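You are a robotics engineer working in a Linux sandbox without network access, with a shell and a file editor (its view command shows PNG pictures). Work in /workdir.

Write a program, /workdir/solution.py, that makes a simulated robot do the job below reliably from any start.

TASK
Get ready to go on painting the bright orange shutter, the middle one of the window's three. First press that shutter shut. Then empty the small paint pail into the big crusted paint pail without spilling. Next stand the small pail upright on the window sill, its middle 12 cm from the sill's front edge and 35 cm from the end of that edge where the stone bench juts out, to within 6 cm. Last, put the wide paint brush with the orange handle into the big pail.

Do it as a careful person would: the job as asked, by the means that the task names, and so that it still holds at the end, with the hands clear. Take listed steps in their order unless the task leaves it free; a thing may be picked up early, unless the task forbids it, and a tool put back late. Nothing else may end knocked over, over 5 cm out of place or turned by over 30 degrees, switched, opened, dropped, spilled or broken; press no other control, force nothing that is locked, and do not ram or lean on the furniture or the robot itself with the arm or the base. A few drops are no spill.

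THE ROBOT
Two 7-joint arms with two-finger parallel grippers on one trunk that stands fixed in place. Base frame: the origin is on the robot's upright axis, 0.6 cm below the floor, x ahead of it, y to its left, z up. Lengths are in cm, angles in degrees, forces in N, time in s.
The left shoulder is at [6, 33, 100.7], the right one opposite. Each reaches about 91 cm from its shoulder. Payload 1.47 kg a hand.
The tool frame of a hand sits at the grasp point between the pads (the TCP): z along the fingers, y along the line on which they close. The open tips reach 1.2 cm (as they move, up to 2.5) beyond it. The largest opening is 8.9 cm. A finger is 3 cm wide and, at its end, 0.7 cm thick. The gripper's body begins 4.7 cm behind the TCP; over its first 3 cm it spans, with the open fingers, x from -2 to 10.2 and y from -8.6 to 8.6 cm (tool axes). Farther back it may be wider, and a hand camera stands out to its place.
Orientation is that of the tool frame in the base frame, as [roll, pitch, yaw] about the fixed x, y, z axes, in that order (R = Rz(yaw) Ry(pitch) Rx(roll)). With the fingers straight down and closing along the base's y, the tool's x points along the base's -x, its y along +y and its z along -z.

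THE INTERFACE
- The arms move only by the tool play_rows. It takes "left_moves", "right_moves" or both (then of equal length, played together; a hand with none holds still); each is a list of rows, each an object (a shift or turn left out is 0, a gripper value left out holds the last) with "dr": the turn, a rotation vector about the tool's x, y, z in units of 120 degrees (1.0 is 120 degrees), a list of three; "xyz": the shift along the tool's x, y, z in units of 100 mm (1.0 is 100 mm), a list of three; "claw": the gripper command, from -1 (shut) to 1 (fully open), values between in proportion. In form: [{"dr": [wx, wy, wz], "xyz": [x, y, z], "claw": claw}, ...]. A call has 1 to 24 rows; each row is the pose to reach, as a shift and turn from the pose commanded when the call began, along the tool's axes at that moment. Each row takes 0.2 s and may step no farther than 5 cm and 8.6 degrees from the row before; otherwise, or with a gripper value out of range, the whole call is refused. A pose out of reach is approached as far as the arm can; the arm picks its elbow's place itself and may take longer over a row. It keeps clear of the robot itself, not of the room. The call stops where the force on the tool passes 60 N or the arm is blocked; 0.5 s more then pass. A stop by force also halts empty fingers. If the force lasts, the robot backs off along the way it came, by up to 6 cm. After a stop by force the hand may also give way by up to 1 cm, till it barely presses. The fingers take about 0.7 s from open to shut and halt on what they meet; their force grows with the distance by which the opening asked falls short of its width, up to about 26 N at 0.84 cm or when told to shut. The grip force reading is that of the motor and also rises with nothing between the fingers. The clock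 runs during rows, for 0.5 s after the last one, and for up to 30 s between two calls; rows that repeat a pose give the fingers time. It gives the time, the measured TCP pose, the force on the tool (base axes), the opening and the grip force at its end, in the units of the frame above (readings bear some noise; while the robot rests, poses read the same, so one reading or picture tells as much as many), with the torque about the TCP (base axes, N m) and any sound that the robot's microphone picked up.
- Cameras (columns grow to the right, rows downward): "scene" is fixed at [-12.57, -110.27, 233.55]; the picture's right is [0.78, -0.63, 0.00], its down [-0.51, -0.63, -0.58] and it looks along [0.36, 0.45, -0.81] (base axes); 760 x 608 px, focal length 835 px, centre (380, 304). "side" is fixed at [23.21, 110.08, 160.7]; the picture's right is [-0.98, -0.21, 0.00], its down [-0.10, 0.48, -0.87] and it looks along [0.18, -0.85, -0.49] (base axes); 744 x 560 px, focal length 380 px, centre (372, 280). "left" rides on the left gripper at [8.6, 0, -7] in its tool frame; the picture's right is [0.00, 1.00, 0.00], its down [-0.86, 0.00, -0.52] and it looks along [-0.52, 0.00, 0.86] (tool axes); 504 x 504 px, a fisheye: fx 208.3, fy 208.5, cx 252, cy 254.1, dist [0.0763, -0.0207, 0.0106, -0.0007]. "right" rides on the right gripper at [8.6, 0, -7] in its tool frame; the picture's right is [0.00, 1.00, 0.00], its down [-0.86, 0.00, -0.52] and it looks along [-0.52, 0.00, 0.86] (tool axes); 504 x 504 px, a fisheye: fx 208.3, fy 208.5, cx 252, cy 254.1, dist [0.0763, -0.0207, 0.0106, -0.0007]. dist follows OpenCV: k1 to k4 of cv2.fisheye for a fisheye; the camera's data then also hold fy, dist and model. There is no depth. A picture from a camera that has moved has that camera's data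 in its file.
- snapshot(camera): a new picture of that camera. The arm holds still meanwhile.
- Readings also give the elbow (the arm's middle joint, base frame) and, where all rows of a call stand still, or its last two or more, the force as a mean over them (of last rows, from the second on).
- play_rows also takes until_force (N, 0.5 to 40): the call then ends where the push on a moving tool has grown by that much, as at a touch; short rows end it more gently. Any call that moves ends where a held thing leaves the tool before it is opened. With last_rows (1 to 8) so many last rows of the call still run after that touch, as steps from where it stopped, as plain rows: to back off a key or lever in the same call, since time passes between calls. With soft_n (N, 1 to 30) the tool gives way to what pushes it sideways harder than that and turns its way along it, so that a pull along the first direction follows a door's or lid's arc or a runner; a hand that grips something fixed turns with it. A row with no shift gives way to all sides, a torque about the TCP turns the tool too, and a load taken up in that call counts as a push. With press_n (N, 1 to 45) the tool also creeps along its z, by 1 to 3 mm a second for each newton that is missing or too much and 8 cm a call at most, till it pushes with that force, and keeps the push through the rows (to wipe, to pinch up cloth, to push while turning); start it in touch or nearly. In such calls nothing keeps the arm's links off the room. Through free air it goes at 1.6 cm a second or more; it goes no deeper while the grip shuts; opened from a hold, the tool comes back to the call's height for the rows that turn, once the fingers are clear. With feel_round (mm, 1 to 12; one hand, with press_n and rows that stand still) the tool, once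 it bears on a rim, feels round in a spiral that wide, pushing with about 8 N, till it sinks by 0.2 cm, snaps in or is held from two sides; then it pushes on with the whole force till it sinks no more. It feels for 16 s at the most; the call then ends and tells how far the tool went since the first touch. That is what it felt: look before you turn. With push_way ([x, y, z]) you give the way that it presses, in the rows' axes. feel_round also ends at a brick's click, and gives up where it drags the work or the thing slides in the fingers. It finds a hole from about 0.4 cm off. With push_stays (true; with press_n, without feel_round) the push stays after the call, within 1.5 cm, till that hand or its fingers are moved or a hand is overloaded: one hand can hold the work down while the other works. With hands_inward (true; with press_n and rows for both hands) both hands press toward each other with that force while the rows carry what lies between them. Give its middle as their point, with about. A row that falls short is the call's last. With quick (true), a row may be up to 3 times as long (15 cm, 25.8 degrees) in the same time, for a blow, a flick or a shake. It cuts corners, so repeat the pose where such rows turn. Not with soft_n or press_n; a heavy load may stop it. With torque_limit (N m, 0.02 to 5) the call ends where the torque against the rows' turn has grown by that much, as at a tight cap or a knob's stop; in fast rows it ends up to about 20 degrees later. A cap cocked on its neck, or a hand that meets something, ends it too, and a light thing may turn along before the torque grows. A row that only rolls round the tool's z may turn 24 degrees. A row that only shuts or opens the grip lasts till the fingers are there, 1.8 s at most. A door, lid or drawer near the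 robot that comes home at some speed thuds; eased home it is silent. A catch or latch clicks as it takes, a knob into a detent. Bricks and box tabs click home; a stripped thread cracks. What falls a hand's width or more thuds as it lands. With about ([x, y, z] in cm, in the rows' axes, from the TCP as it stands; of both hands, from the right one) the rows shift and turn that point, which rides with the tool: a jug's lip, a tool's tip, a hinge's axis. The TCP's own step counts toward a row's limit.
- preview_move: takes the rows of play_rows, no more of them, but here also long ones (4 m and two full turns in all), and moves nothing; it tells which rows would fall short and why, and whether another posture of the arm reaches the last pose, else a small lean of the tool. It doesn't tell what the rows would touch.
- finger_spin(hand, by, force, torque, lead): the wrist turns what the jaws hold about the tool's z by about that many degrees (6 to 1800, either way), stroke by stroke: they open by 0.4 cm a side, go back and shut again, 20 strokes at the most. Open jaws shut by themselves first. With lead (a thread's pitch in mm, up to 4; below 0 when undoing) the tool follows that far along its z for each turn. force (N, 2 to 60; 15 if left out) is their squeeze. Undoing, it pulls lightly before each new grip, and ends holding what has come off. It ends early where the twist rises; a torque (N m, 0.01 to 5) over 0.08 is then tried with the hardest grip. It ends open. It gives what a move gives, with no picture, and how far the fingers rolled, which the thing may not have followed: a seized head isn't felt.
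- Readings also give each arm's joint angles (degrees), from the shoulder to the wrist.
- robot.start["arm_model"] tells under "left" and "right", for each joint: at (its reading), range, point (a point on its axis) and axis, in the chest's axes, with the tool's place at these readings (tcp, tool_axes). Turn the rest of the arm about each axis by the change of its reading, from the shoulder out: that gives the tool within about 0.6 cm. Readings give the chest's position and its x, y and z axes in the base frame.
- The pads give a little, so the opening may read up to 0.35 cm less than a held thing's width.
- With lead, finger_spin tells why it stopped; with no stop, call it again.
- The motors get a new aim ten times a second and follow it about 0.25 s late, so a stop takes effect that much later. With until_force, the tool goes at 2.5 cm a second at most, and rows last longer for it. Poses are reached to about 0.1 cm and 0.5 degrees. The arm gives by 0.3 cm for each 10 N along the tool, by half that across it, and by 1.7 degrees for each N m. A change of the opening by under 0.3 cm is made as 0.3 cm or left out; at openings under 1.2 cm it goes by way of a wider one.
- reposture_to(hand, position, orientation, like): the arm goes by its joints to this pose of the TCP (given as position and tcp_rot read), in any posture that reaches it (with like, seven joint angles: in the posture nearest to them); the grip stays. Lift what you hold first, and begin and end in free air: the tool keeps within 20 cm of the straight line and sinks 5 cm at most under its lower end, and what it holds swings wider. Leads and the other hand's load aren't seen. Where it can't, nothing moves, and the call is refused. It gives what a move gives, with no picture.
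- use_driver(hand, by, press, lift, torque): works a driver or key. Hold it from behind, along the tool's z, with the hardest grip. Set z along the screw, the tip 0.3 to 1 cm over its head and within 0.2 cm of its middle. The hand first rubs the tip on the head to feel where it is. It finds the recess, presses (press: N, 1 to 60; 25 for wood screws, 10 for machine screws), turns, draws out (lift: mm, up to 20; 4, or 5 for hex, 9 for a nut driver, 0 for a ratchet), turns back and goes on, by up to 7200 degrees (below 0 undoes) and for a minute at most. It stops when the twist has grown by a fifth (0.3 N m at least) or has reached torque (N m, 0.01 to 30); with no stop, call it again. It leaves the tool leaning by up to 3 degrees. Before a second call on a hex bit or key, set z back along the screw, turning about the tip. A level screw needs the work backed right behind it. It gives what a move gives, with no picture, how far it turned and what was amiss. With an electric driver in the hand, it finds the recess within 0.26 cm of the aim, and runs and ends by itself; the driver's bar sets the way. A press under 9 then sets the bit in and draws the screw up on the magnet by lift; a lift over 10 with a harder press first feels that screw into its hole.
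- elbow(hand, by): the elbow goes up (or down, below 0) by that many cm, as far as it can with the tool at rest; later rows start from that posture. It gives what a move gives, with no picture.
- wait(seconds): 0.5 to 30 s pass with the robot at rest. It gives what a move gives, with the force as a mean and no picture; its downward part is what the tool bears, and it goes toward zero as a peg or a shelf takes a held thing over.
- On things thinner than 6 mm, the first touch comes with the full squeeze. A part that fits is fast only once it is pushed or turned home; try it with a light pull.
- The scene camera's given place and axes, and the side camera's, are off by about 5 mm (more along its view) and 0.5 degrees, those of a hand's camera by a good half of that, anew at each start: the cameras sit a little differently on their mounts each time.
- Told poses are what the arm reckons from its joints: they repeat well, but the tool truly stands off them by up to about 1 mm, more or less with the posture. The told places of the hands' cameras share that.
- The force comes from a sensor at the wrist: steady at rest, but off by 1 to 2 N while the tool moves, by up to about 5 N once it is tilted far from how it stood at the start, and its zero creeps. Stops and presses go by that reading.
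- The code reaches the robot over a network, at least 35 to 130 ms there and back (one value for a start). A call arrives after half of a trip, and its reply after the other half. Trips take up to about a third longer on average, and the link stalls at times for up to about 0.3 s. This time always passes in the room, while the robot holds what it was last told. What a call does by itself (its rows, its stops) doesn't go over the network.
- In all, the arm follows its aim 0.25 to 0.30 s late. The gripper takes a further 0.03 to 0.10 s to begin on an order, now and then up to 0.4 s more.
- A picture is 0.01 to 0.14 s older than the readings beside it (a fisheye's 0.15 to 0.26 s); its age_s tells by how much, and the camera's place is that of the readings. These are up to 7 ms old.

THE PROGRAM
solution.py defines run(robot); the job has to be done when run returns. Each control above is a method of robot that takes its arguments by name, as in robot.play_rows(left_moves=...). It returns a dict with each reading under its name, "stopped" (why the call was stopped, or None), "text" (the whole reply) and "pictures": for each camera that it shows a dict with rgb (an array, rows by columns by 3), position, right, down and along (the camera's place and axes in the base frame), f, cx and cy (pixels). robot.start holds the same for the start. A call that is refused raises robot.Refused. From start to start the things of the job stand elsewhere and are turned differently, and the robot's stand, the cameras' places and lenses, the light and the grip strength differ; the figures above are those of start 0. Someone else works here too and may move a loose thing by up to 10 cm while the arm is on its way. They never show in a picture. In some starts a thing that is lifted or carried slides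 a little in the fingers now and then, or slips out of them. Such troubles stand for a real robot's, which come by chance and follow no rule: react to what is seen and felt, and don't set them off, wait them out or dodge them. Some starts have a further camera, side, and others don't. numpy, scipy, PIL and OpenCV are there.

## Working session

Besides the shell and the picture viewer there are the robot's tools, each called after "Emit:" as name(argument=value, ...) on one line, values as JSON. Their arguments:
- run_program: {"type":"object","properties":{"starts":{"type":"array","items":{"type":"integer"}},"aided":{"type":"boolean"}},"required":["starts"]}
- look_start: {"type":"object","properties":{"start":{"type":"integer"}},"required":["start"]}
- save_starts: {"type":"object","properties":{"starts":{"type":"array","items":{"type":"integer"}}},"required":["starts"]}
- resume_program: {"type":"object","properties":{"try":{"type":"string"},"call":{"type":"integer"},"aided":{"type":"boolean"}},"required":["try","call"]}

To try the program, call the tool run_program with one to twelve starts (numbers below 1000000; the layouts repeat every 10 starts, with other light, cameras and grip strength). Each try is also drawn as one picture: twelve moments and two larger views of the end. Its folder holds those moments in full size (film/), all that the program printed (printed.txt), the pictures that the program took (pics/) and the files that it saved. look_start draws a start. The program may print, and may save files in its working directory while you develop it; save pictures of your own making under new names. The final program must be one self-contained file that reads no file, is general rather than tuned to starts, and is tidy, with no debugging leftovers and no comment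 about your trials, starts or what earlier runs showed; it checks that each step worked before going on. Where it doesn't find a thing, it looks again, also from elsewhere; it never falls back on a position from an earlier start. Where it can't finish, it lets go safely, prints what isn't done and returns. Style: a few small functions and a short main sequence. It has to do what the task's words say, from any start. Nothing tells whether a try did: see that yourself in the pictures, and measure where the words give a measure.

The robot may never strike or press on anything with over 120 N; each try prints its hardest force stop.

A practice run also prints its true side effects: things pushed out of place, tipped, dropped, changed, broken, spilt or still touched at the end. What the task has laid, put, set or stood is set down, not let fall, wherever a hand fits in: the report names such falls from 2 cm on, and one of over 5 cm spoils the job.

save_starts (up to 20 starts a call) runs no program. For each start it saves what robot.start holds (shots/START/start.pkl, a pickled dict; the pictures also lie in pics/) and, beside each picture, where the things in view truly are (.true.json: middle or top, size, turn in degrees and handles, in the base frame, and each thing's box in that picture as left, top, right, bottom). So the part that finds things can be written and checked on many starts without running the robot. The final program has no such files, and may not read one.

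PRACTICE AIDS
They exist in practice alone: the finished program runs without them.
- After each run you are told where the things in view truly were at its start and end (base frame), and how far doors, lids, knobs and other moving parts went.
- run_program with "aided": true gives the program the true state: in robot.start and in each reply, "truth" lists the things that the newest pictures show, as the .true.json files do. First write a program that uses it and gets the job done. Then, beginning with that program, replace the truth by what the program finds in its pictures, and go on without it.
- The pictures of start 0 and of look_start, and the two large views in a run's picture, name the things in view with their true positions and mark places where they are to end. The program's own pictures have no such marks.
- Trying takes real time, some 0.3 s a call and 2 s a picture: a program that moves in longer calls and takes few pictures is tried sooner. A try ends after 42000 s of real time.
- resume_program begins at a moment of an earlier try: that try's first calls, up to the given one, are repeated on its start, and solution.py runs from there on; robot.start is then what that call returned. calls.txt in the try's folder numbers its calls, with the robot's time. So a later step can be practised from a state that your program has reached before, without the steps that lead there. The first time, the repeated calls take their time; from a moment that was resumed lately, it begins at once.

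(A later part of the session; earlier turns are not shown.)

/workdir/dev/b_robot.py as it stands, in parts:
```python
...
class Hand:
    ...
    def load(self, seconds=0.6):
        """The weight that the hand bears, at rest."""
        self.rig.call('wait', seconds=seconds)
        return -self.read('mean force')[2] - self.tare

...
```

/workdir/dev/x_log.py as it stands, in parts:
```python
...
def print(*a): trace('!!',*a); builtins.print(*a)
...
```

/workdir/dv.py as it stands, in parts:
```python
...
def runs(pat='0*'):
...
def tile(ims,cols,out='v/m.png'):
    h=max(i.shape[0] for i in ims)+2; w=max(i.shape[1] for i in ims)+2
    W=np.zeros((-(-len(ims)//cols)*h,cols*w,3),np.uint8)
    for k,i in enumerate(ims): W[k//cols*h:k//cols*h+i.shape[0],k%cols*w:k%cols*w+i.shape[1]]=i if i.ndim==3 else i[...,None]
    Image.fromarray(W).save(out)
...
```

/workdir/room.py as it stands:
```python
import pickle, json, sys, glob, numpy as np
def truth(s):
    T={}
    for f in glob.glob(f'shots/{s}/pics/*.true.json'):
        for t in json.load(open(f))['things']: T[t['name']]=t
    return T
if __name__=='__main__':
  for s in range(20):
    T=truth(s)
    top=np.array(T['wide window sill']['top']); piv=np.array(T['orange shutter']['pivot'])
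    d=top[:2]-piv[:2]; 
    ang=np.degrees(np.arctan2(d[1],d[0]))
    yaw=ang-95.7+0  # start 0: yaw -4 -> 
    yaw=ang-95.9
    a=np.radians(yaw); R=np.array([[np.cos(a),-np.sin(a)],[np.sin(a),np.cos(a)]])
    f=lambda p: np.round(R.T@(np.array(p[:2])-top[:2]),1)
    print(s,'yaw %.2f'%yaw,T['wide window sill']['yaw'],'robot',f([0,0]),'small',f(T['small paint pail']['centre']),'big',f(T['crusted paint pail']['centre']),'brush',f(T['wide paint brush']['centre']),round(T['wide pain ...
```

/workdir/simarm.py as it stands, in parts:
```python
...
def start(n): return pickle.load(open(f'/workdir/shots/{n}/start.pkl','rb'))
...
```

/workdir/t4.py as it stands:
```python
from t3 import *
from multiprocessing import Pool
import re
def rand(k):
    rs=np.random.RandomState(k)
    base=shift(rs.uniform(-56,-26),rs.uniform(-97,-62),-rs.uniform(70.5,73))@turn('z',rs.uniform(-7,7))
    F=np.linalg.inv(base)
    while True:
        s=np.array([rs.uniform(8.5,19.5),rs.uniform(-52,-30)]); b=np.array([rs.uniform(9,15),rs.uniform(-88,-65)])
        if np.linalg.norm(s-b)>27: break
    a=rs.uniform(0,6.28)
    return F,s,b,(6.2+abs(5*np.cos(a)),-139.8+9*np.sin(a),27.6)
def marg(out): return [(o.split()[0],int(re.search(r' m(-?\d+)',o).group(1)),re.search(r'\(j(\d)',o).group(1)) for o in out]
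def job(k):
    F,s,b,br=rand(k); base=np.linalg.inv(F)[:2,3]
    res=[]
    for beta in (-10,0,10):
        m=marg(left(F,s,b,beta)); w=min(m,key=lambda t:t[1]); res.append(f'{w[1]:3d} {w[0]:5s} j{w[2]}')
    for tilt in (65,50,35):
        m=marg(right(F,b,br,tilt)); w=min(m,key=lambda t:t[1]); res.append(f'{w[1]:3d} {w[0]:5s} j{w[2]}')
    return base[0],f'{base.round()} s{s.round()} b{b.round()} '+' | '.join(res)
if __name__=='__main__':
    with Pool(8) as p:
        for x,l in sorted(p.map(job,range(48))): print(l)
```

Emit:
run_program(starts=[41,50,51,52,53,54,55,56,57,58,59,4], aided=true)

```text
start 41: the program ran to its end; ended at 205 s after 139 calls; force stops 0; side effects: none; picture: runs/013_start41/film.png
truly, at the start (base frame, cm): orange shutter middle [82.2, -65.8, 130.2], turned to 13.0 degrees (shut 0.0, open 100.0); small paint pail middle [66.7, 41.8, 79.3], turned 65.0 degrees; crusted paint pail middle [68.9, 6.2, 81.0], turned -79.0 degrees; wide paint brush middle [63.6, -61.3, 73.8], turned 30.0 degrees
truly, at the end (base frame, cm): orange shutter middle [86.4, -65.5, 130.2], turned to -0.0 degrees (shut 0.0, open 100.0); small paint pail middle [66.8, 43.5, 79.3], turned 41.0 degrees; crusted paint pail middle [68.9, 6.2, 81.0], turned -79.0 degrees; wide window sill top [65.8, 46.8, 73.0], turned -88.0 degrees; wide paint brush middle [67.0, 3.8, 82.8], turned 55.0 degrees; bristles middle [72.7, 11.7, 75.7], turned to -1.5 degrees (shut 0.0, open 28.0); dull red shutter foot bolt middle [81.2, -7.9, 78.8], slid to 2.5 (shut 2.5, open 0.0); water spray bottle trigger middle [73.2, 70.1, 91.0], turned to -0.0 degrees (shut 0.0, open 20.0); water spray bottle middle [70.4, 69.0, 84.2], turned -158.0 degrees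; dull red shutter middle [84.6, -23.3, 130.1], turned to 0.0 degrees (shut 0.0, open 100.0)
truly, parts that move: orange shutter turns from 0 (shut) to 100 (open) degrees: 13 at the start, -0 to 13 on the way, -0 at the end; water spray bottle trigger turns from 0 (shut) to 20 (open) degrees: -0 at the start, -0 to -0 on the way, -0 at the end; dull red shutter foot bolt slides from 25 (shut) to 0 (open) mm: 25 at the start, 25 to 25 on the way, 25 at the end; orange shutter foot bolt slides from 25 (shut) to 0 (open) mm: 0 at the start, 0 to 0 on the way, 0 at the end; bristles turns from 0 (shut) to 28 (open) degrees: 0.2 at the start, -4 to 0.4 on the way, -1.5 at the end; brown shutter foot bolt slides from 25 (shut) to 0 (open) mm: 0 at the start, 0 to 0 on the way, 0 at the end; dull red shutter turns from 0 (shut) to 100 (open) degrees: 0 at the start, 0 to 0 on the way, 0 at the end
slid empty_pail small paint pail [-0.5  0.7  1.3] 8
slid empty_pail/tilt_pail small paint pail [ 0.3 -1.1 -0.8] 59
All done.

start 50: the program ran to its end; ended at 200 s after 139 calls; force stops 0; side effects: none; picture: runs/013_start50/film.png
truly, at the start (base frame, cm): orange shutter middle [60.7, -79.3, 129.8], turned to 13.0 degrees (shut 0.0, open 100.0); small paint pail middle [57.2, 27.8, 78.9], turned 40.0 degrees; crusted paint pail middle [55.2, -4.1, 80.7], turned 85.0 degrees; wide window sill top [58.0, 34.4, 72.6], turned -94.0 degrees; wide paint brush middle [42.9, -72.6, 73.5], turned 24.0 degrees
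truly, at the end (base frame, cm): orange shutter middle [64.9, -79.5, 129.8], turned to -0.0 degrees (shut 0.0, open 100.0); small paint pail middle [57.5, 32.1, 78.9], turned 35.0 degrees; crusted paint pail middle [55.2, -4.1, 80.7], turned 85.0 degrees; wide window sill top [58.0, 34.4, 72.6], turned -94.0 degrees; wide paint brush middle [53.2, -6.3, 82.0], turned 47.0 degrees; bristles middle [59.8, 0.7, 74.9], turned to -1.4 degrees (shut 0.0, open 28.0); dull red shutter foot bolt middle [66.7, -21.8, 78.4], slid to 2.5 (shut 2.5, open 0.0); water spray bottle trigger middle [68.2, 56.7, 90.7], turned to -0.0 degrees (shut 0.0, open 20.0); water spray bottle middle [65.2, 55.9, 83.9], turned -164.0 degrees; dull red shutter middle [68.2, -37.5, 129.7], turned to 0.0 degrees (shut 0.0, open 100.0)
truly, parts that move: orange shutter turns from 0 (shut) to 100 (open) degrees: 13 at the start, -0 to 13 on the way, -0 at the end; water spray bottle trigger turns from 0 (shut) to 20 (open) degrees: -0 at the start, -0 to -0 on the way, -0 at the end; orange shutter foot bolt slides from 25 (shut) to 0 (open) mm: 0 at the start, 0 to 0 on the way, 0 at the end; bristles turns from 0 (shut) to 28 (open) degrees: 0.2 at the start, -5.9 to 0.3 on the way, -1.4 at the end; brown shutter foot bolt slides from 25 (shut) to 0 (open) mm: 0 at the start, 0 to 0 on the way, 0 at the end; dull red shutter turns from 0 (shut) to 100 (open) degrees: 0 at the start, 0 to 0 on the way, 0 at the end; dull red shutter foot bolt slides from 25 (shut) to 0 (open) mm: 25 at the start, 25 to 25 on the way, 25 at the end
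frame err [1.1 0.2 0.4] -0.1
slid empty_pail/tilt_pail small paint pail [ 0.1 -0.8 -1.1] 1
All done.

start 51: the program ran to its end; ended at 208 s after 140 calls; force stops 0; side effects: none; picture: runs/013_start51/film.png
truly, at the start (base frame, cm): orange shutter middle [82.2, -65.8, 130.2], turned to 13.0 degrees (shut 0.0, open 100.0); small paint pail middle [66.7, 41.8, 79.3], turned 65.0 degrees; crusted paint pail middle [68.9, 6.2, 81.0], turned -79.0 degrees; wide window sill top [65.8, 46.8, 73.0], turned -88.0 degrees; wide paint brush middle [63.6, -61.3, 73.8], turned 30.0 degrees
truly, at the end (base frame, cm): orange shutter middle [86.4, -65.5, 130.2], turned to -0.0 degrees (shut 0.0, open 100.0); small paint pail middle [65.2, 43.6, 79.3], turned 61.0 degrees; crusted paint pail middle [68.9, 6.2, 81.0], turned -79.0 degrees; wide window sill top [65.8, 46.8, 73.0], turned -88.0 degrees; wide paint brush middle [66.9, 3.9, 82.5], turned 52.0 degrees; bristles middle [72.8, 11.5, 75.4], turned to -1.8 degrees (shut 0.0, open 28.0); dull red shutter foot bolt middle [81.2, -7.9, 78.8], slid to 2.5 (shut 2.5, open 0.0); water spray bottle trigger middle [73.2, 70.1, 91.0], turned to -0.0 degrees (shut 0.0, open 20.0); water spray bottle middle [70.4, 69.0, 84.2], turned -158.0 degrees; dull red shutter middle [84.6, -23.3, 130.1], turned to 0.0 degrees (shut 0.0, open 100.0)
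truly, parts that move: orange shutter turns from 0 (shut) to 100 (open) degrees: 13 at the start, -0 to 13 on the way, -0 at the end; water spray bottle trigger turns from 0 (shut) to 20 (open) degrees: -0 at the start, -0 to -0 on the way, -0 at the end; dull red shutter foot bolt slides from 25 (shut) to 0 (open) mm: 25 at the start, 25 to 25 on the way, 25 at the end; orange shutter foot bolt slides from 25 (shut) to 0 (open) mm: 0 at the start, 0 to 0 on the way, 0 at the end; bristles turns from 0 (shut) to 28 (open) degrees: 0.2 at the start, -5.7 to 0.5 on the way, -1.8 at the end; brown shutter foot bolt slides from 25 (shut) to 0 (open) mm: 0 at the start, 0 to 0 on the way, 0 at the end; dull red shutter turns from 0 (shut) to 100 (open) degrees: 0 at the start, 0 to 0 on the way, 0 at the end
frame err [ 0.3 -0.  -0.4] 0.2
All done.

start 52: the program ran to its end; ended at 201 s after 138 calls; force stops 0; side effects: none; picture: runs/013_start52/film.png
truly, at the start (base frame, cm): orange shutter middle [67.3, -74.2, 128.9], turned to 13.0 degrees (shut 0.0, open 100.0); small paint pail middle [57.0, 25.0, 77.9], turned 81.0 degrees; crusted paint pail middle [51.5, -4.6, 79.7], turned -87.0 degrees; wide window sill top [50.7, 38.3, 71.6], turned -87.0 degrees; wide paint brush middle [48.7, -69.8, 72.5], turned 31.0 degrees
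truly, at the end (base frame, cm): orange shutter middle [71.4, -73.9, 128.9], turned to -0.0 degrees (shut 0.0, open 100.0); small paint pail middle [49.6, 35.2, 77.9], turned 112.0 degrees; crusted paint pail middle [51.5, -4.6, 79.7], turned -87.0 degrees; wide window sill top [50.7, 38.3, 71.6], turned -87.0 degrees; wide paint brush middle [49.7, -7.0, 81.1], turned 53.0 degrees; bristles middle [55.6, 0.7, 73.9], turned to -1.4 degrees (shut 0.0, open 28.0); dull red shutter foot bolt middle [66.2, -16.4, 77.4], slid to 2.5 (shut 2.5, open 0.0); water spray bottle trigger middle [58.1, 61.7, 89.7], turned to -0.0 degrees (shut 0.0, open 20.0); water spray bottle middle [55.3, 60.5, 82.9], turned -157.0 degrees; dull red shutter middle [69.6, -31.8, 128.7], turned to 0.0 degrees (shut 0.0, open 100.0)
truly, parts that move: orange shutter turns from 0 (shut) to 100 (open) degrees: 13 at the start, -0 to 13 on the way, -0 at the end; water spray bottle trigger turns from 0 (shut) to 20 (open) degrees: -0 at the start, -0 to -0 on the way, -0 at the end; dull red shutter foot bolt slides from 25 (shut) to 0 (open) mm: 25 at the start, 25 to 25 on the way, 25 at the end; orange shutter foot bolt slides from 25 (shut) to 0 (open) mm: 0 at the start, 0 to 0 on the way, 0 at the end; bristles turns from 0 (shut) to 28 (open) degrees: 0.2 at the start, -5.9 to 0.3 on the way, -1.4 at the end; brown shutter foot bolt slides from 25 (shut) to 0 (open) mm: 0 at the start, 0 to 0 on the way, 0 at the end; dull red shutter turns from 0 (shut) to 100 (open) degrees: 0 at the start, 0 to 0 on the way, 0 at the end
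frame err [ 0.1 -0.2 -0.4] 0.1
moved empty_pail/take_pail/grip small paint pail [ 19.  -45.5   6.7] -> [ 19.5 -44.5   6.9] 2 81.0 84.0
All done.

start 53: the program ran to its end; ended at 192 s after 140 calls; force stops 0; side effects: none; picture: runs/013_start53/film.png
truly, at the start (base frame, cm): orange shutter middle [59.4, -81.9, 128.5], turned to 13.0 degrees (shut 0.0, open 100.0); small paint pail middle [58.7, 20.3, 77.6], turned 155.0 degrees; crusted paint pail middle [50.7, -15.4, 79.3], turned -12.0 degrees; wide window sill top [55.3, 31.8, 71.3], turned -94.0 degrees; wide paint brush middle [41.5, -75.4, 72.1], turned 24.0 degrees; dull red shutter middle [66.3, -39.9, 128.4], turned to 0.0 degrees (shut 0.0, open 100.0)
truly, at the end (base frame, cm): orange shutter middle [63.6, -82.0, 128.5], turned to -0.0 degrees (shut 0.0, open 100.0); small paint pail middle [54.3, 29.2, 77.6], turned 152.0 degrees; crusted paint pail middle [50.7, -15.4, 79.3], turned -12.0 degrees; wide window sill top [55.3, 31.8, 71.3], turned -94.0 degrees; wide paint brush middle [48.6, -17.6, 80.7], turned 47.0 degrees; bristles middle [55.1, -10.5, 73.6], turned to -1.6 degrees (shut 0.0, open 28.0); dull red shutter foot bolt middle [64.6, -24.3, 77.1], slid to 2.5 (shut 2.5, open 0.0); water spray bottle trigger middle [65.1, 54.2, 89.3], turned to -0.0 degrees (shut 0.0, open 20.0); water spray bottle middle [62.2, 53.4, 82.5], turned -164.0 degrees; dull red shutter middle [66.3, -39.9, 128.4], turned to 0.0 degrees (shut 0.0, open 100.0)
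truly, parts that move: orange shutter turns from 0 (shut) to 100 (open) degrees: 13 at the start, -0 to 13 on the way, -0 at the end; dull red shutter turns from 0 (shut) to 100 (open) degrees: 0 at the start, 0 to 0 on the way, 0 at the end; water spray bottle trigger turns from 0 (shut) to 20 (open) degrees: -0 at the start, -0 to -0 on the way, -0 at the end; dull red shutter foot bolt slides from 25 (shut) to 0 (open) mm: 25 at the start, 25 to 25 on the way, 25 at the end; orange shutter foot bolt slides from 25 (shut) to 0 (open) mm: 0 at the start, 0 to 0 on the way, 0 at the end; bristles turns from 0 (shut) to 28 (open) degrees: 0.2 at the start, -2.1 to 0.3 on the way, -1.6 at the end; brown shutter foot bolt slides from 25 (shut) to 0 (open) mm: 0 at the start, 0 to 0 on the way, 0 at the end
frame err [0.7 0.3 0.1] -0.3
All done.

start 54: the program ran to its end; ended at 212 s after 156 calls; force stops 0; side effects: none; picture: runs/013_start54/film.png
truly, at the start (base frame, cm): orange shutter middle [46.6, -55.3, 128.3], turned to 13.0 degrees (shut 0.0, open 100.0); small paint pail middle [45.3, 45.1, 77.3], turned 93.0 degrees; crusted paint pail middle [41.4, 9.2, 79.1], turned 30.0 degrees; wide window sill top [47.4, 58.4, 71.0], turned -96.0 degrees; wide paint brush middle [28.9, -48.0, 71.9], turned 22.0 degrees; dull red shutter middle [55.3, -13.7, 128.1], turned to 0.0 degrees (shut 0.0, open 100.0)
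truly, at the end (base frame, cm): orange shutter middle [50.7, -55.6, 128.3], turned to -0.0 degrees (shut 0.0, open 100.0); small paint pail middle [46.0, 55.1, 77.3], turned 95.0 degrees; crusted paint pail middle [41.4, 9.2, 79.1], turned 30.0 degrees; wide window sill top [47.4, 58.4, 71.0], turned -96.0 degrees; wide paint brush middle [39.2, 7.1, 80.8], turned 43.0 degrees; dull red shutter foot bolt middle [54.3, 2.0, 76.8], slid to 2.5 (shut 2.5, open 0.0); water spray bottle trigger middle [58.2, 80.4, 89.1], turned to -0.0 degrees (shut 0.0, open 20.0); water spray bottle middle [55.2, 79.7, 82.3], turned -166.0 degrees; dull red shutter middle [55.3, -13.7, 128.1], turned to 0.0 degrees (shut 0.0, open 100.0)
truly, parts that move: orange shutter turns from 0 (shut) to 100 (open) degrees: 13 at the start, -0 to 13 on the way, -0 at the end; dull red shutter turns from 0 (shut) to 100 (open) degrees: 0 at the start, 0 to 0 on the way, 0 at the end; water spray bottle trigger turns from 0 (shut) to 20 (open) degrees: -0 at the start, -0 to -0 on the way, -0 at the end; dull red shutter foot bolt slides from 25 (shut) to 0 (open) mm: 25 at the start, 25 to 25 on the way, 25 at the end; brown shutter foot bolt slides from 25 (shut) to 0 (open) mm: 0 at the start, 0 to 0 on the way, 0 at the end; orange shutter foot bolt slides from 25 (shut) to 0 (open) mm: 0 at the start, 0 to 0 on the way, 0 at the end; bristles turns from 0 (shut) to 28 (open) degrees: 0.2 at the start, -2.6 to 0.3 on the way, -1.3 at the end
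frame err [ 0.6 -0.5 -0.6] -0.3
empty_pail: the left hand falls short of a pose
slid empty_pail small paint pail [-0.1  0.4  1.1] 1
All done.

start 55: the program ran to its end; ended at 207 s after 138 calls; force stops 0; side effects: none; picture: runs/013_start55/film.png
truly, at the start (base frame, cm): orange shutter middle [71.9, -69.6, 128.2], turned to 13.0 degrees (shut 0.0, open 100.0); small paint pail middle [56.0, 30.2, 77.3], turned 142.0 degrees; crusted paint pail middle [55.3, -5.0, 79.0], turned -175.0 degrees; wide window sill top [50.3, 42.0, 71.0], turned -85.0 degrees; wide paint brush middle [53.2, -66.0, 71.8], turned 33.0 degrees
truly, at the end (base frame, cm): orange shutter middle [76.1, -69.1, 128.2], turned to -0.0 degrees (shut 0.0, open 100.0); small paint pail middle [49.7, 39.0, 77.3], turned 142.0 degrees; crusted paint pail middle [55.3, -5.0, 79.0], turned -175.0 degrees; wide window sill top [50.3, 42.0, 71.0], turned -85.0 degrees; wide paint brush middle [53.6, -7.5, 80.8], turned 55.0 degrees; dull red shutter foot bolt middle [68.2, -11.9, 76.8], slid to 2.5 (shut 2.5, open 0.0); bristles middle [59.1, 0.5, 73.7], turned to -1.5 degrees (shut 0.0, open 28.0); water spray bottle trigger middle [56.6, 65.7, 89.0], turned to -0.0 degrees (shut 0.0, open 20.0); water spray bottle middle [53.8, 64.4, 82.2], turned -155.0 degrees; dull red shutter middle [72.3, -27.1, 128.1], turned to 0.0 degrees (shut 0.0, open 100.0)
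truly, parts that move: orange shutter turns from 0 (shut) to 100 (open) degrees: 13 at the start, -0 to 13 on the way, -0 at the end; water spray bottle trigger turns from 0 (shut) to 20 (open) degrees: -0 at the start, -0 to -0 on the way, -0 at the end; dull red shutter foot bolt slides from 25 (shut) to 0 (open) mm: 25 at the start, 25 to 25 on the way, 25 at the end; orange shutter foot bolt slides from 25 (shut) to 0 (open) mm: 0 at the start, 0 to 0 on the way, 0 at the end; bristles turns from 0 (shut) to 28 (open) degrees: 0.2 at the start, -2.4 to 0.3 on the way, -1.5 at the end; brown shutter foot bolt slides from 25 (shut) to 0 (open) mm: 0 at the start, 0 to 0 on the way, 0 at the end; dull red shutter turns from 0 (shut) to 100 (open) degrees: 0 at the start, 0 to 0 on the way, 0 at the end
frame err [ 0.4 -0.   0.4] 0.0
All done.

start 56: the program ran to its end; ended at 202 s after 138 calls; force stops 0; side effects: none; picture: runs/013_start56/film.png
truly, at the start (base frame, cm): orange shutter middle [60.7, -59.6, 128.5], turned to 13.0 degrees (shut 0.0, open 100.0); small paint pail middle [38.7, 39.6, 77.5], turned 52.0 degrees; crusted paint pail middle [46.1, 12.0, 79.3], turned -178.0 degrees; wide window sill top [42.4, 52.7, 71.3], turned -87.0 degrees; wide paint brush middle [42.1, -55.4, 72.1], turned 31.0 degrees
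truly, at the end (base frame, cm): orange shutter middle [64.9, -59.2, 128.5], turned to -0.0 degrees (shut 0.0, open 100.0); small paint pail middle [41.7, 49.3, 77.5], turned 94.0 degrees; crusted paint pail middle [46.1, 12.0, 79.3], turned -178.0 degrees; wide window sill top [42.4, 52.7, 71.3], turned -87.0 degrees; wide paint brush middle [44.3, 9.6, 81.0], turned 54.0 degrees; dull red shutter foot bolt middle [58.7, -1.8, 77.1], slid to 2.5 (shut 2.5, open 0.0); water spray bottle trigger middle [49.4, 76.2, 89.3], turned to -0.0 degrees (shut 0.0, open 20.0); water spray bottle middle [46.6, 74.9, 82.5], turned -157.0 degrees; dull red shutter middle [62.3, -17.1, 128.3], turned to 0.0 degrees (shut 0.0, open 100.0)
truly, parts that move: orange shutter turns from 0 (shut) to 100 (open) degrees: 13 at the start, -0 to 13 on the way, -0 at the end; water spray bottle trigger turns from 0 (shut) to 20 (open) degrees: -0 at the start, -0 to -0 on the way, -0 at the end; dull red shutter turns from 0 (shut) to 100 (open) degrees: 0 at the start, 0 to 0 on the way, 0 at the end; orange shutter foot bolt slides from 25 (shut) to 0 (open) mm: 0 at the start, 0 to 0 on the way, 0 at the end; bristles turns from 0 (shut) to 28 (open) degrees: 0.2 at the start, -2.7 to 0.3 on the way, -1.5 at the end; brown shutter foot bolt slides from 25 (shut) to 0 (open) mm: 0 at the start, 0 to 0 on the way, 0 at the end; dull red shutter foot bolt slides from 25 (shut) to 0 (open) mm: 25 at the start, 25 to 25 on the way, 25 at the end
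frame err [ 0.4 -0.7  0.6] 0.2
All done.

start 57: the program ran to its end; ended at 201 s after 142 calls; force stops 0; side effects: none; picture: runs/013_start57/film.png
truly, at the start (base frame, cm): orange shutter middle [74.8, -67.3, 130.0], turned to 13.0 degrees (shut 0.0, open 100.0); small paint pail middle [59.5, 32.8, 79.1], turned 127.0 degrees; crusted paint pail middle [53.6, -4.5, 80.9], turned 1.0 degrees; wide window sill top [53.1, 44.3, 72.8], turned -85.0 degrees; wide paint brush middle [56.0, -63.7, 73.7], turned 33.0 degrees
truly, at the end (base frame, cm): orange shutter middle [78.9, -66.8, 130.0], turned to -0.0 degrees (shut 0.0, open 100.0); small paint pail middle [52.0, 41.1, 79.1], turned 145.0 degrees; crusted paint pail middle [53.6, -4.5, 80.9], turned 1.0 degrees; wide window sill top [53.1, 44.3, 72.8], turned -85.0 degrees; wide paint brush middle [51.6, -6.8, 82.4], turned 50.0 degrees; bristles middle [57.8, 0.6, 75.3], turned to -1.2 degrees (shut 0.0, open 28.0); dull red shutter foot bolt middle [71.0, -9.6, 78.6], slid to 2.5 (shut 2.5, open 0.0); water spray bottle trigger middle [59.3, 68.0, 90.9], turned to -0.0 degrees (shut 0.0, open 20.0); water spray bottle middle [56.5, 66.7, 84.1], turned -155.0 degrees; dull red shutter middle [75.1, -24.8, 129.9], turned to 0.0 degrees (shut 0.0, open 100.0)
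truly, parts that move: orange shutter turns from 0 (shut) to 100 (open) degrees: 13 at the start, -0 to 13 on the way, -0 at the end; water spray bottle trigger turns from 0 (shut) to 20 (open) degrees: -0 at the start, -0 to -0 on the way, -0 at the end; dull red shutter foot bolt slides from 25 (shut) to 0 (open) mm: 25 at the start, 25 to 25 on the way, 25 at the end; orange shutter foot bolt slides from 25 (shut) to 0 (open) mm: 0 at the start, 0 to 0 on the way, 0 at the end; bristles turns from 0 (shut) to 28 (open) degrees: 0.2 at the start, -9.8 to 0.4 on the way, -1.2 at the end; brown shutter foot bolt slides from 25 (shut) to 0 (open) mm: 0 at the start, 0 to 0 on the way, 0 at the end; dull red shutter turns from 0 (shut) to 100 (open) degrees: 0 at the start, 0 to 0 on the way, 0 at the end
frame err [ 0.1 -0.2 -0.6] -0.0
All done.

start 58: the program ran to its end; ended at 193 s after 138 calls; force stops 0; side effects: none; picture: runs/013_start58/film.png
truly, at the start (base frame, cm): orange shutter middle [46.8, -62.3, 128.8], turned to 13.0 degrees (shut 0.0, open 100.0); small paint pail middle [45.2, 44.2, 77.9], turned -6.0 degrees; crusted paint pail middle [39.9, 12.5, 79.6], turned -101.0 degrees; wide window sill top [46.5, 51.4, 71.6], turned -96.0 degrees; wide paint brush middle [29.0, -55.3, 72.4], turned 22.0 degrees; dull red shutter middle [55.1, -20.6, 128.7], turned to 0.0 degrees (shut 0.0, open 100.0)
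truly, at the end (base frame, cm): orange shutter middle [50.9, -62.6, 128.8], turned to -0.0 degrees (shut 0.0, open 100.0); small paint pail middle [45.1, 48.6, 77.9], turned -7.0 degrees; crusted paint pail middle [39.9, 12.6, 79.6], turned -101.0 degrees; wide window sill top [46.5, 51.4, 71.6], turned -96.0 degrees; wide paint brush middle [37.8, 10.5, 81.0], turned 44.0 degrees; bristles middle [44.7, 17.2, 73.8], turned to -1.5 degrees (shut 0.0, open 28.0); water spray bottle trigger middle [57.1, 73.5, 89.6], turned to -0.0 degrees (shut 0.0, open 20.0); dull red shutter foot bolt middle [53.9, -4.9, 77.4], slid to 2.5 (shut 2.5, open 0.0); water spray bottle middle [54.1, 72.7, 82.8], turned -166.0 degrees; dull red shutter middle [55.1, -20.6, 128.7], turned to 0.0 degrees (shut 0.0, open 100.0)
truly, parts that move: orange shutter turns from 0 (shut) to 100 (open) degrees: 13 at the start, -0 to 13 on the way, -0 at the end; dull red shutter turns from 0 (shut) to 100 (open) degrees: 0 at the start, 0 to 0 on the way, 0 at the end; orange shutter foot bolt slides from 25 (shut) to 0 (open) mm: 0 at the start, 0 to 0 on the way, 0 at the end; water spray bottle trigger turns from 0 (shut) to 20 (open) degrees: -0 at the start, -0 to -0 on the way, -0 at the end; dull red shutter foot bolt slides from 25 (shut) to 0 (open) mm: 25 at the start, 25 to 25 on the way, 25 at the end; brown shutter foot bolt slides from 25 (shut) to 0 (open) mm: 0 at the start, 0 to 0 on the way, 0 at the end; bristles turns from 0 (shut) to 28 (open) degrees: 0.2 at the start, -2.6 to 0.3 on the way, -1.5 at the end
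frame err [ 0.6 -0.4 -0.1] -0.1
All done.

start 59: the program ran to its end; ended at 203 s after 139 calls; force stops 0; side effects: none; picture: runs/013_start59/film.png
truly, at the start (base frame, cm): orange shutter middle [60.6, -81.1, 129.5], turned to 13.0 degrees (shut 0.0, open 100.0); small paint pail middle [54.8, 22.1, 78.5], turned 85.0 degrees; crusted paint pail middle [51.1, -7.1, 80.3], turned -143.0 degrees; wide window sill top [49.4, 32.0, 72.3], turned -90.0 degrees; wide paint brush middle [42.3, -75.8, 73.1], turned 28.0 degrees; dull red shutter middle [64.9, -38.8, 129.3], turned to 0.0 degrees (shut 0.0, open 100.0)
truly, at the end (base frame, cm): orange shutter middle [64.8, -81.0, 129.5], turned to -0.0 degrees (shut 0.0, open 100.0); small paint pail middle [48.7, 28.8, 78.5], turned 145.0 degrees; crusted paint pail middle [51.1, -7.1, 80.3], turned -143.0 degrees; wide window sill top [49.4, 32.0, 72.3], turned -90.0 degrees; wide paint brush middle [49.2, -9.5, 81.8], turned 50.0 degrees; bristles middle [55.5, -2.1, 74.7], turned to -0.5 degrees (shut 0.0, open 28.0); dull red shutter foot bolt middle [62.2, -23.3, 78.1], slid to 2.5 (shut 2.5, open 0.0); water spray bottle trigger middle [57.8, 55.0, 90.3], turned to -0.0 degrees (shut 0.0, open 20.0); water spray bottle middle [54.9, 54.0, 83.5], turned -160.0 degrees; dull red shutter middle [64.9, -38.8, 129.3], turned to 0.0 degrees (shut 0.0, open 100.0)
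truly, parts that move: orange shutter turns from 0 (shut) to 100 (open) degrees: 13 at the start, -0 to 13 on the way, -0 at the end; dull red shutter turns from 0 (shut) to 100 (open) degrees: 0 at the start, 0 to 0 on the way, 0 at the end; water spray bottle trigger turns from 0 (shut) to 20 (open) degrees: -0 at the start, -0 to -0 on the way, -0 at the end; orange shutter foot bolt slides from 25 (shut) to 0 (open) mm: 0 at the start, 0 to 0 on the way, 0 at the end; bristles turns from 0 (shut) to 28 (open) degrees: 0.2 at the start, -0.5 to 0.6 on the way, -0.5 at the end; brown shutter foot bolt slides from 25 (shut) to 0 (open) mm: 0 at the start, 0 to 0 on the way, 0 at the end; dull red shutter foot bolt slides from 25 (shut) to 0 (open) mm: 25 at the start, 25 to 25 on the way, 25 at the end
frame err [ 1.  -0.1 -0.3] -0.4
All done.

start 4: the program ran to its end; ended at 216 s after 158 calls; force stops 0; side effects: none; picture: runs/013_start4/film.png
truly, at the start (base frame, cm): orange shutter middle [46.6, -55.3, 128.3], turned to 13.0 degrees (shut 0.0, open 100.0); small paint pail middle [45.3, 45.1, 77.3], turned 93.0 degrees; crusted paint pail middle [41.4, 9.2, 79.1], turned 30.0 degrees; wide window sill top [47.4, 58.4, 71.0], turned -96.0 degrees; wide paint brush middle [28.9, -48.0, 71.9], turned 22.0 degrees; dull red shutter middle [55.3, -13.7, 128.1], turned to 0.0 degrees (shut 0.0, open 100.0)
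truly, at the end (base frame, cm): orange shutter middle [50.7, -55.6, 128.3], turned to -0.0 degrees (shut 0.0, open 100.0); small paint pail middle [46.1, 55.4, 77.3], turned 91.0 degrees; crusted paint pail middle [41.4, 9.2, 79.1], turned 30.0 degrees; wide window sill top [47.4, 58.4, 71.0], turned -96.0 degrees; wide paint brush middle [39.2, 7.1, 80.7], turned 42.0 degrees; dull red shutter foot bolt middle [54.3, 2.0, 76.8], slid to 2.5 (shut 2.5, open 0.0); water spray bottle trigger middle [58.2, 80.4, 89.1], turned to -0.0 degrees (shut 0.0, open 20.0); dull red shutter middle [55.3, -13.7, 128.1], turned to 0.0 degrees (shut 0.0, open 100.0); water spray bottle middle [55.2, 79.7, 82.3], turned -166.0 degrees
truly, parts that move: orange shutter turns from 0 (shut) to 100 (open) degrees: 13 at the start, -0 to 13 on the way, -0 at the end; dull red shutter turns from 0 (shut) to 100 (open) degrees: 0 at the start, 0 to 0 on the way, 0 at the end; water spray bottle trigger turns from 0 (shut) to 20 (open) degrees: -0 at the start, -0 to -0 on the way, -0 at the end; dull red shutter foot bolt slides from 25 (shut) to 0 (open) mm: 25 at the start, 25 to 25 on the way, 25 at the end; brown shutter foot bolt slides from 25 (shut) to 0 (open) mm: 0 at the start, 0 to 0 on the way, 0 at the end; orange shutter foot bolt slides from 25 (shut) to 0 (open) mm: 0 at the start, 0 to 0 on the way, 0 at the end; bristles turns from 0 (shut) to 28 (open) degrees: 0.2 at the start, -7.7 to 0.4 on the way, -1.8 at the end
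frame err [ 0.5 -0.1  0.5] -0.3
moved put_brush/take_brush wide paint brush [   6.9 -139.6    0.4] -> [  11.6 -144.9    0.4] 0 22.0 45.0
put_brush: the brush is no longer where it was seen
All done.
```

```bash
cd /workdir && grep -v "look\|note\|seen" runs/013_start54/trace.txt | grep -B5 -A6 "falls short" | cut -c1-220; echo; grep -v "look\|note\|seen" runs/013_start41/trace.txt | grep -A14 "take_pail/meets" | cut -c1-150; echo;  grep -B3 -A2 "moved put" runs/013_start4/trace.txt | head -6| cut -c1-150
cat > v17.py <<'E'
from dv import *
ims=[]
for pat in ('013_start41','013_start54'):
  for n,L,s,F in runs(pat):
    E=[e for e in L if e[0].startswith('empty_pail') and e[3]['hold'] is not None]
    ims+=[cv2.resize(list(e[1].values())[0]['rgb'],(400,400))[:330] for e in E[-2:]]
tile(ims,4)
E
python v17.py
```

```text
  59.7 empty_pail/take_pail/watch_big_pail/seek_big_pail r [3.2, -111.1, 37.8] F [0.4, 0.6, -0.5] w 8.89 q [-34, -83, 16, 156, 54, 94, -69]  
  63.1 empty_pail/take_pail l [10.1, -54.2, 19.5] F [-0.1, 0.6, 0.2] w 4.56 q [1, -20, 0, 150, -20, 45, -6]  
  64.3 empty_pail/take_pail/load l [10.1, -54.2, 19.5] F [-0.16, 0.52, 0.2] w 4.56 q [1, -20, 0, 150, -20, 46, -6]  
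  72.5 empty_pail/take_pail/meets l [10.5, -51.9, 9.8] F [0.4, 0.1, -0.1] w 4.56 q [-4, -3, -1, 154, -32, 26, 2]  
  73.9 empty_pail/take_pail/grip l [10.6, -52.0, 9.8] F [-0.81, -1.15, 1.65] w 0.94 q [-4, -3, -1, 153, -29, 26, -1]  
!! empty_pail: the left hand falls short of a pose
  75.2 free_hands/release/grip l [10.6, -51.9, 9.8] F [-0.01, -0.1, 0.64] w 4.6 q [-4, -3, -1, 154, -32, 26, 2]  
  76.4 free_hands l [10.2, -53.2, 14.6] F [0.0, 0.0, 0.3] w 4.6 q [-1, -12, 0, 153, -24, 35, -3]  
  77.8 free_hands l [10.3, -53.2, 30.0] F [0.4, -0.2, 0.0] w 4.6 q [2, -26, 0, 138, -16, 64, -14]  
  78.8 free_hands/release/grip r [3.3, -111.0, 37.9] F [-0.12, 0.35, -0.63] w 8.89 q [-34, -83, 16, 157, 54, 94, -69]  
  80.3 empty_pail/take_pail/seek_small_pail l [4.6, -44.9, 30.0] F [0.1, -0.7, 0.0] w 4.6 q [-4, -40, -19, 148, -7, 57, -24]  
  82.4 empty_pail/take_pail/watch_big_pail/seek_big_pail r [3.2, -111.1, 38.0] F [-0.1, 0.1, -0.3] w 8.89 q [-34, -84, 15, 157, 54, 93, -69]  

  80.7 empty_pail/take_pail/meets l [12.6, -43.5, 9.9] F [-1.5, -0.2, 0.4] w 4.56 q [4, 24, -5, 117, -23, 21, 6]  
  82.1 empty_pail/take_pail/grip l [12.6, -43.6, 9.8] F [-1.79, -1.03, 0.51] w 1.44 q [4, 24, -5, 117, -23, 21, 5]  
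      held small paint pail [-1.6 -5.8  5.7]
  83.8 empty_pail/take_pail l [12.6, -43.6, 11.3] F [-1.2, 0.1, -8.9] w 1.32 q [4, 22, -4, 117, -22, 23, 4]  
  86.2 empty_pail/take_pail/load l [12.6, -43.6, 11.4] F [-1.35, -0.29, -8.89] w 1.32 q [4, 22, -4, 116, -22, 23, 5]  
!! slid empty_pail small paint pail [-0.5  0.7  1.3] 8
  89.3 empty_pail l [12.5, -43.6, 30.4] F [-1.6, 0.7, -9.0] w 1.55 q [3, 8, -2, 103, -13, 50, -6]  
  91.0 empty_pail/watch_big_pail/seek_big_pail r [4.3, -102.7, 38.0] F [-0.3, -0.2, 0.7] w 8.83 q [-23, -5, 18, 109, 42, 61, -78]  
  98.0 empty_pail l [10.3, -75.5, 30.3] F [-1.6, -0.2, -8.8] w 1.55 q [27, 27, 9, 75, -26, 68, 25]  
 100.2 empty_pail l [10.4, -75.1, 30.5] F [-1.5, 0.0, -8.8] w 1.55 q [27, 27, 9, 75, -26, 68, 24]  
 107.0 empty_pail/tilt_pail l [8.0, -82.7, 35.9] F [-0.3, -0.3, -8.8] w 1.55 q [18, 26, 18, 71, 1, 63, 20]  
!! slid empty_pail/tilt_pail small paint pail [ 0.3 -1.1 -0.8] 59
 112.4 empty_pail/tilt_pail l [8.5, -80.9, 36.9] F [1.1, -0.3, -6.7] w 1.53 q [0, 22, 27, 85, 37, 54, -1]  
 118.0 empty_pail/tilt_pail l [10.5, -74.9, 34.4] F [1.8, -1.4, -0.9] w 1.36 q [-18, 28, 34, 93, 69, 63, -26]  
 123.4 empty_pail/tilt_pail l [12.8, -67.5, 33.8] F [1.8, -2.5, 0.8] w 1.36 q [-29, 43, 37, 91, 84, 82, -34]  

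      seen brush err [ 0.  -0.4]
 155.5 put_brush/take_brush r [4.3, -141.6, 14.0] F [1.1, 0.1, -0.3] w 5.48 q [-49, -35, -21, 173, 41, 47, -119]  
      look 22
!! moved put_brush/take_brush wide paint brush [   6.9 -139.6    0.4] -> [  11.6 -144.9    0.4] 0 22.0 45.0
 158.0 put_brush/take_brush r [6.5, -140.3, 5.8] F [0.8, -0.1, -0.4] w 5.48 q [-27, -9, -29, 169, 77, 36, -150]  
      look 23
```

View /workdir/v/m.png

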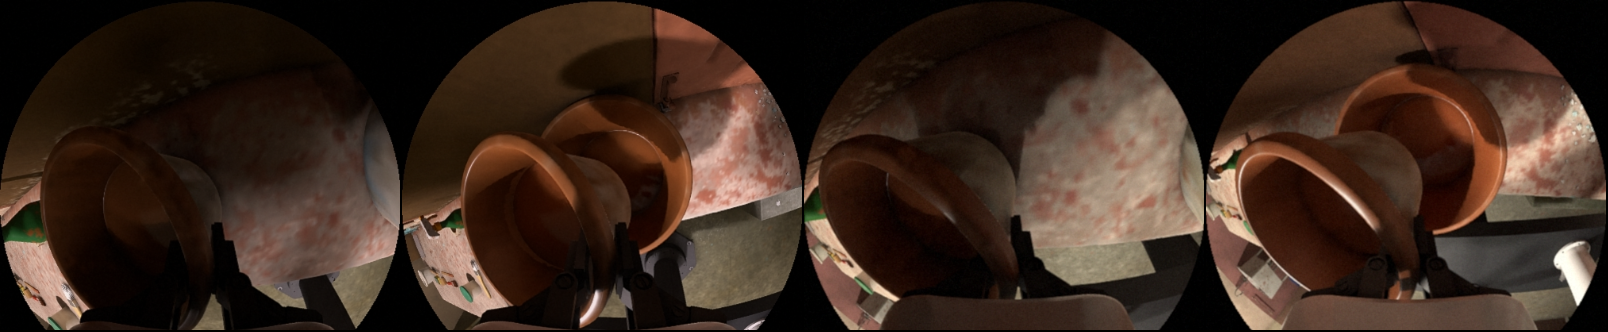

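```bash
cd /workdir && cat simarm.py | head -70; sed -n 1,60p t5.py; python - <<'E'
import pickle
s=pickle.load(open('shots/0/start.pkl','rb')); print(s['arm_model']['left']['range'])
E
```

```text
from dv import *
import kin
class Sim:
    def __init__(s,name,start,F):
        s.name=name; s.q=np.array(start[name+'_joint angles'],float); s.F=F; s.rg=np.array(kin.M[name]['range']); s.worst=np.full(7,999.); s.err=0
    @property
    def pose(s):
        x,R,_,_=kin.fk(s.name,s.q); P=np.eye(4); P[:3,:3]=R; P[:3,3]=x; return np.linalg.inv(s.F)@P
    @property
    def shoulder(s): return apply(np.linalg.inv(s.F),[6,33 if s.name=='left' else -33,100.7])
    def follow(s,poses):
        for P in poses:
            P=s.F@P; s.q,e=kin.ik(s.name,P[:3,3],P[:3,:3],s.q,25); s.err=max(s.err,e)
            s.worst=np.minimum(s.worst,np.minimum(s.q-s.rg[:,0],s.rg[:,1]-s.q))
    def go(s,P): s.follow(glide(s.pose,P,4,7))
    def like(s,P,q):
        P=s.F@P; s.q,e=kin.ik(s.name,P[:3,3],P[:3,:3],q,200)
    def rep(s,tag):
        r=f"{tag} q{np.round(s.q).astype(int).tolist()} m{s.worst.min():.0f}(j{s.worst.argmin()+1}) e{s.err:.1f}"; s.worst[:]=999; s.err=0; return r
def start(n): return pickle.load(open(f'/workdir/shots/{n}/start.pkl','rb'))
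if __name__=='__main__':
    F,yaw=trueframe(3); R=Sim('right',start(3),F)
    R.go(np.linalg.inv(F)@shift(-6)@F@R.pose); R.go(pointing(-8,R.shoulder[1]-25,36,25)); print(R.rep('sh0')); R.go(pointing(-3.8,-132.7,31.9,25)); print(R.rep('real [68, -116, -33, 125, -85, 126, -176]'))
    F,yaw=trueframe(1); R=Sim('right',start(1),F)
    R.go(np.linalg.inv(F)@shift(-6)@F@R.pose); R.go(pointing(-8,R.shoulder[1]-25,36,25)); print(R.rep('real [-22, -14, -10, 119, 14, 56, 139]')); R.go(pointing(2,-143.3,26,25)); print(R.rep('real [-24, 15, -12, 102, 26, 46, 127]'))
    R.go(pointing(11,-133.5,30,45));print(R.rep('real [-18, 11, -3, 109, 47, 24, 119]')); R.go(pointing(25.8,-133.5,30,45));print(R.rep('real [-12, 39, -8, 70, 35, 32, 138]'))
    L=Sim('left',start(1),F); L.go(pointing(9.2,-42,28,5)); print(L.rep('real [121, -74, -68, 90, -76, 106, -141]'))
from t4 import *
def job(k):
    F,s,b,br=rand(k); base=np.linalg.inv(F)[:2,3]; sh=Sim('left',start(0),F).shoulder[:2]
    res=[]; d=np.linalg.norm(b-sh)
    if d<52: return d,''
    for beta,phi in ((10,80),(20,70),(30,60),(40,50)):
        m=marg(left(F,s,b,beta,65,phi)); w=min(m,key=lambda t:t[1]); res.append(f'{w[1]:3d} {w[0]:5s} j{w[2]}')
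    return d,f'd{d:.0f} ds{np.linalg.norm(s-sh):.0f} {sh.round()} s{s.round()} b{b.round()} '+' | '.join(res)
if __name__=='__main__':
    with Pool(2) as p:
        for x,l in sorted(p.map(job,range(48))):
            if l: print(l)
[[-175.0, 175.0], [-116.0, 118.0], [-175.0, 175.0], [-3.0, 181.0], [-175.0, 175.0], [-95.0, 178.0], [-175.0, 175.0]]
```

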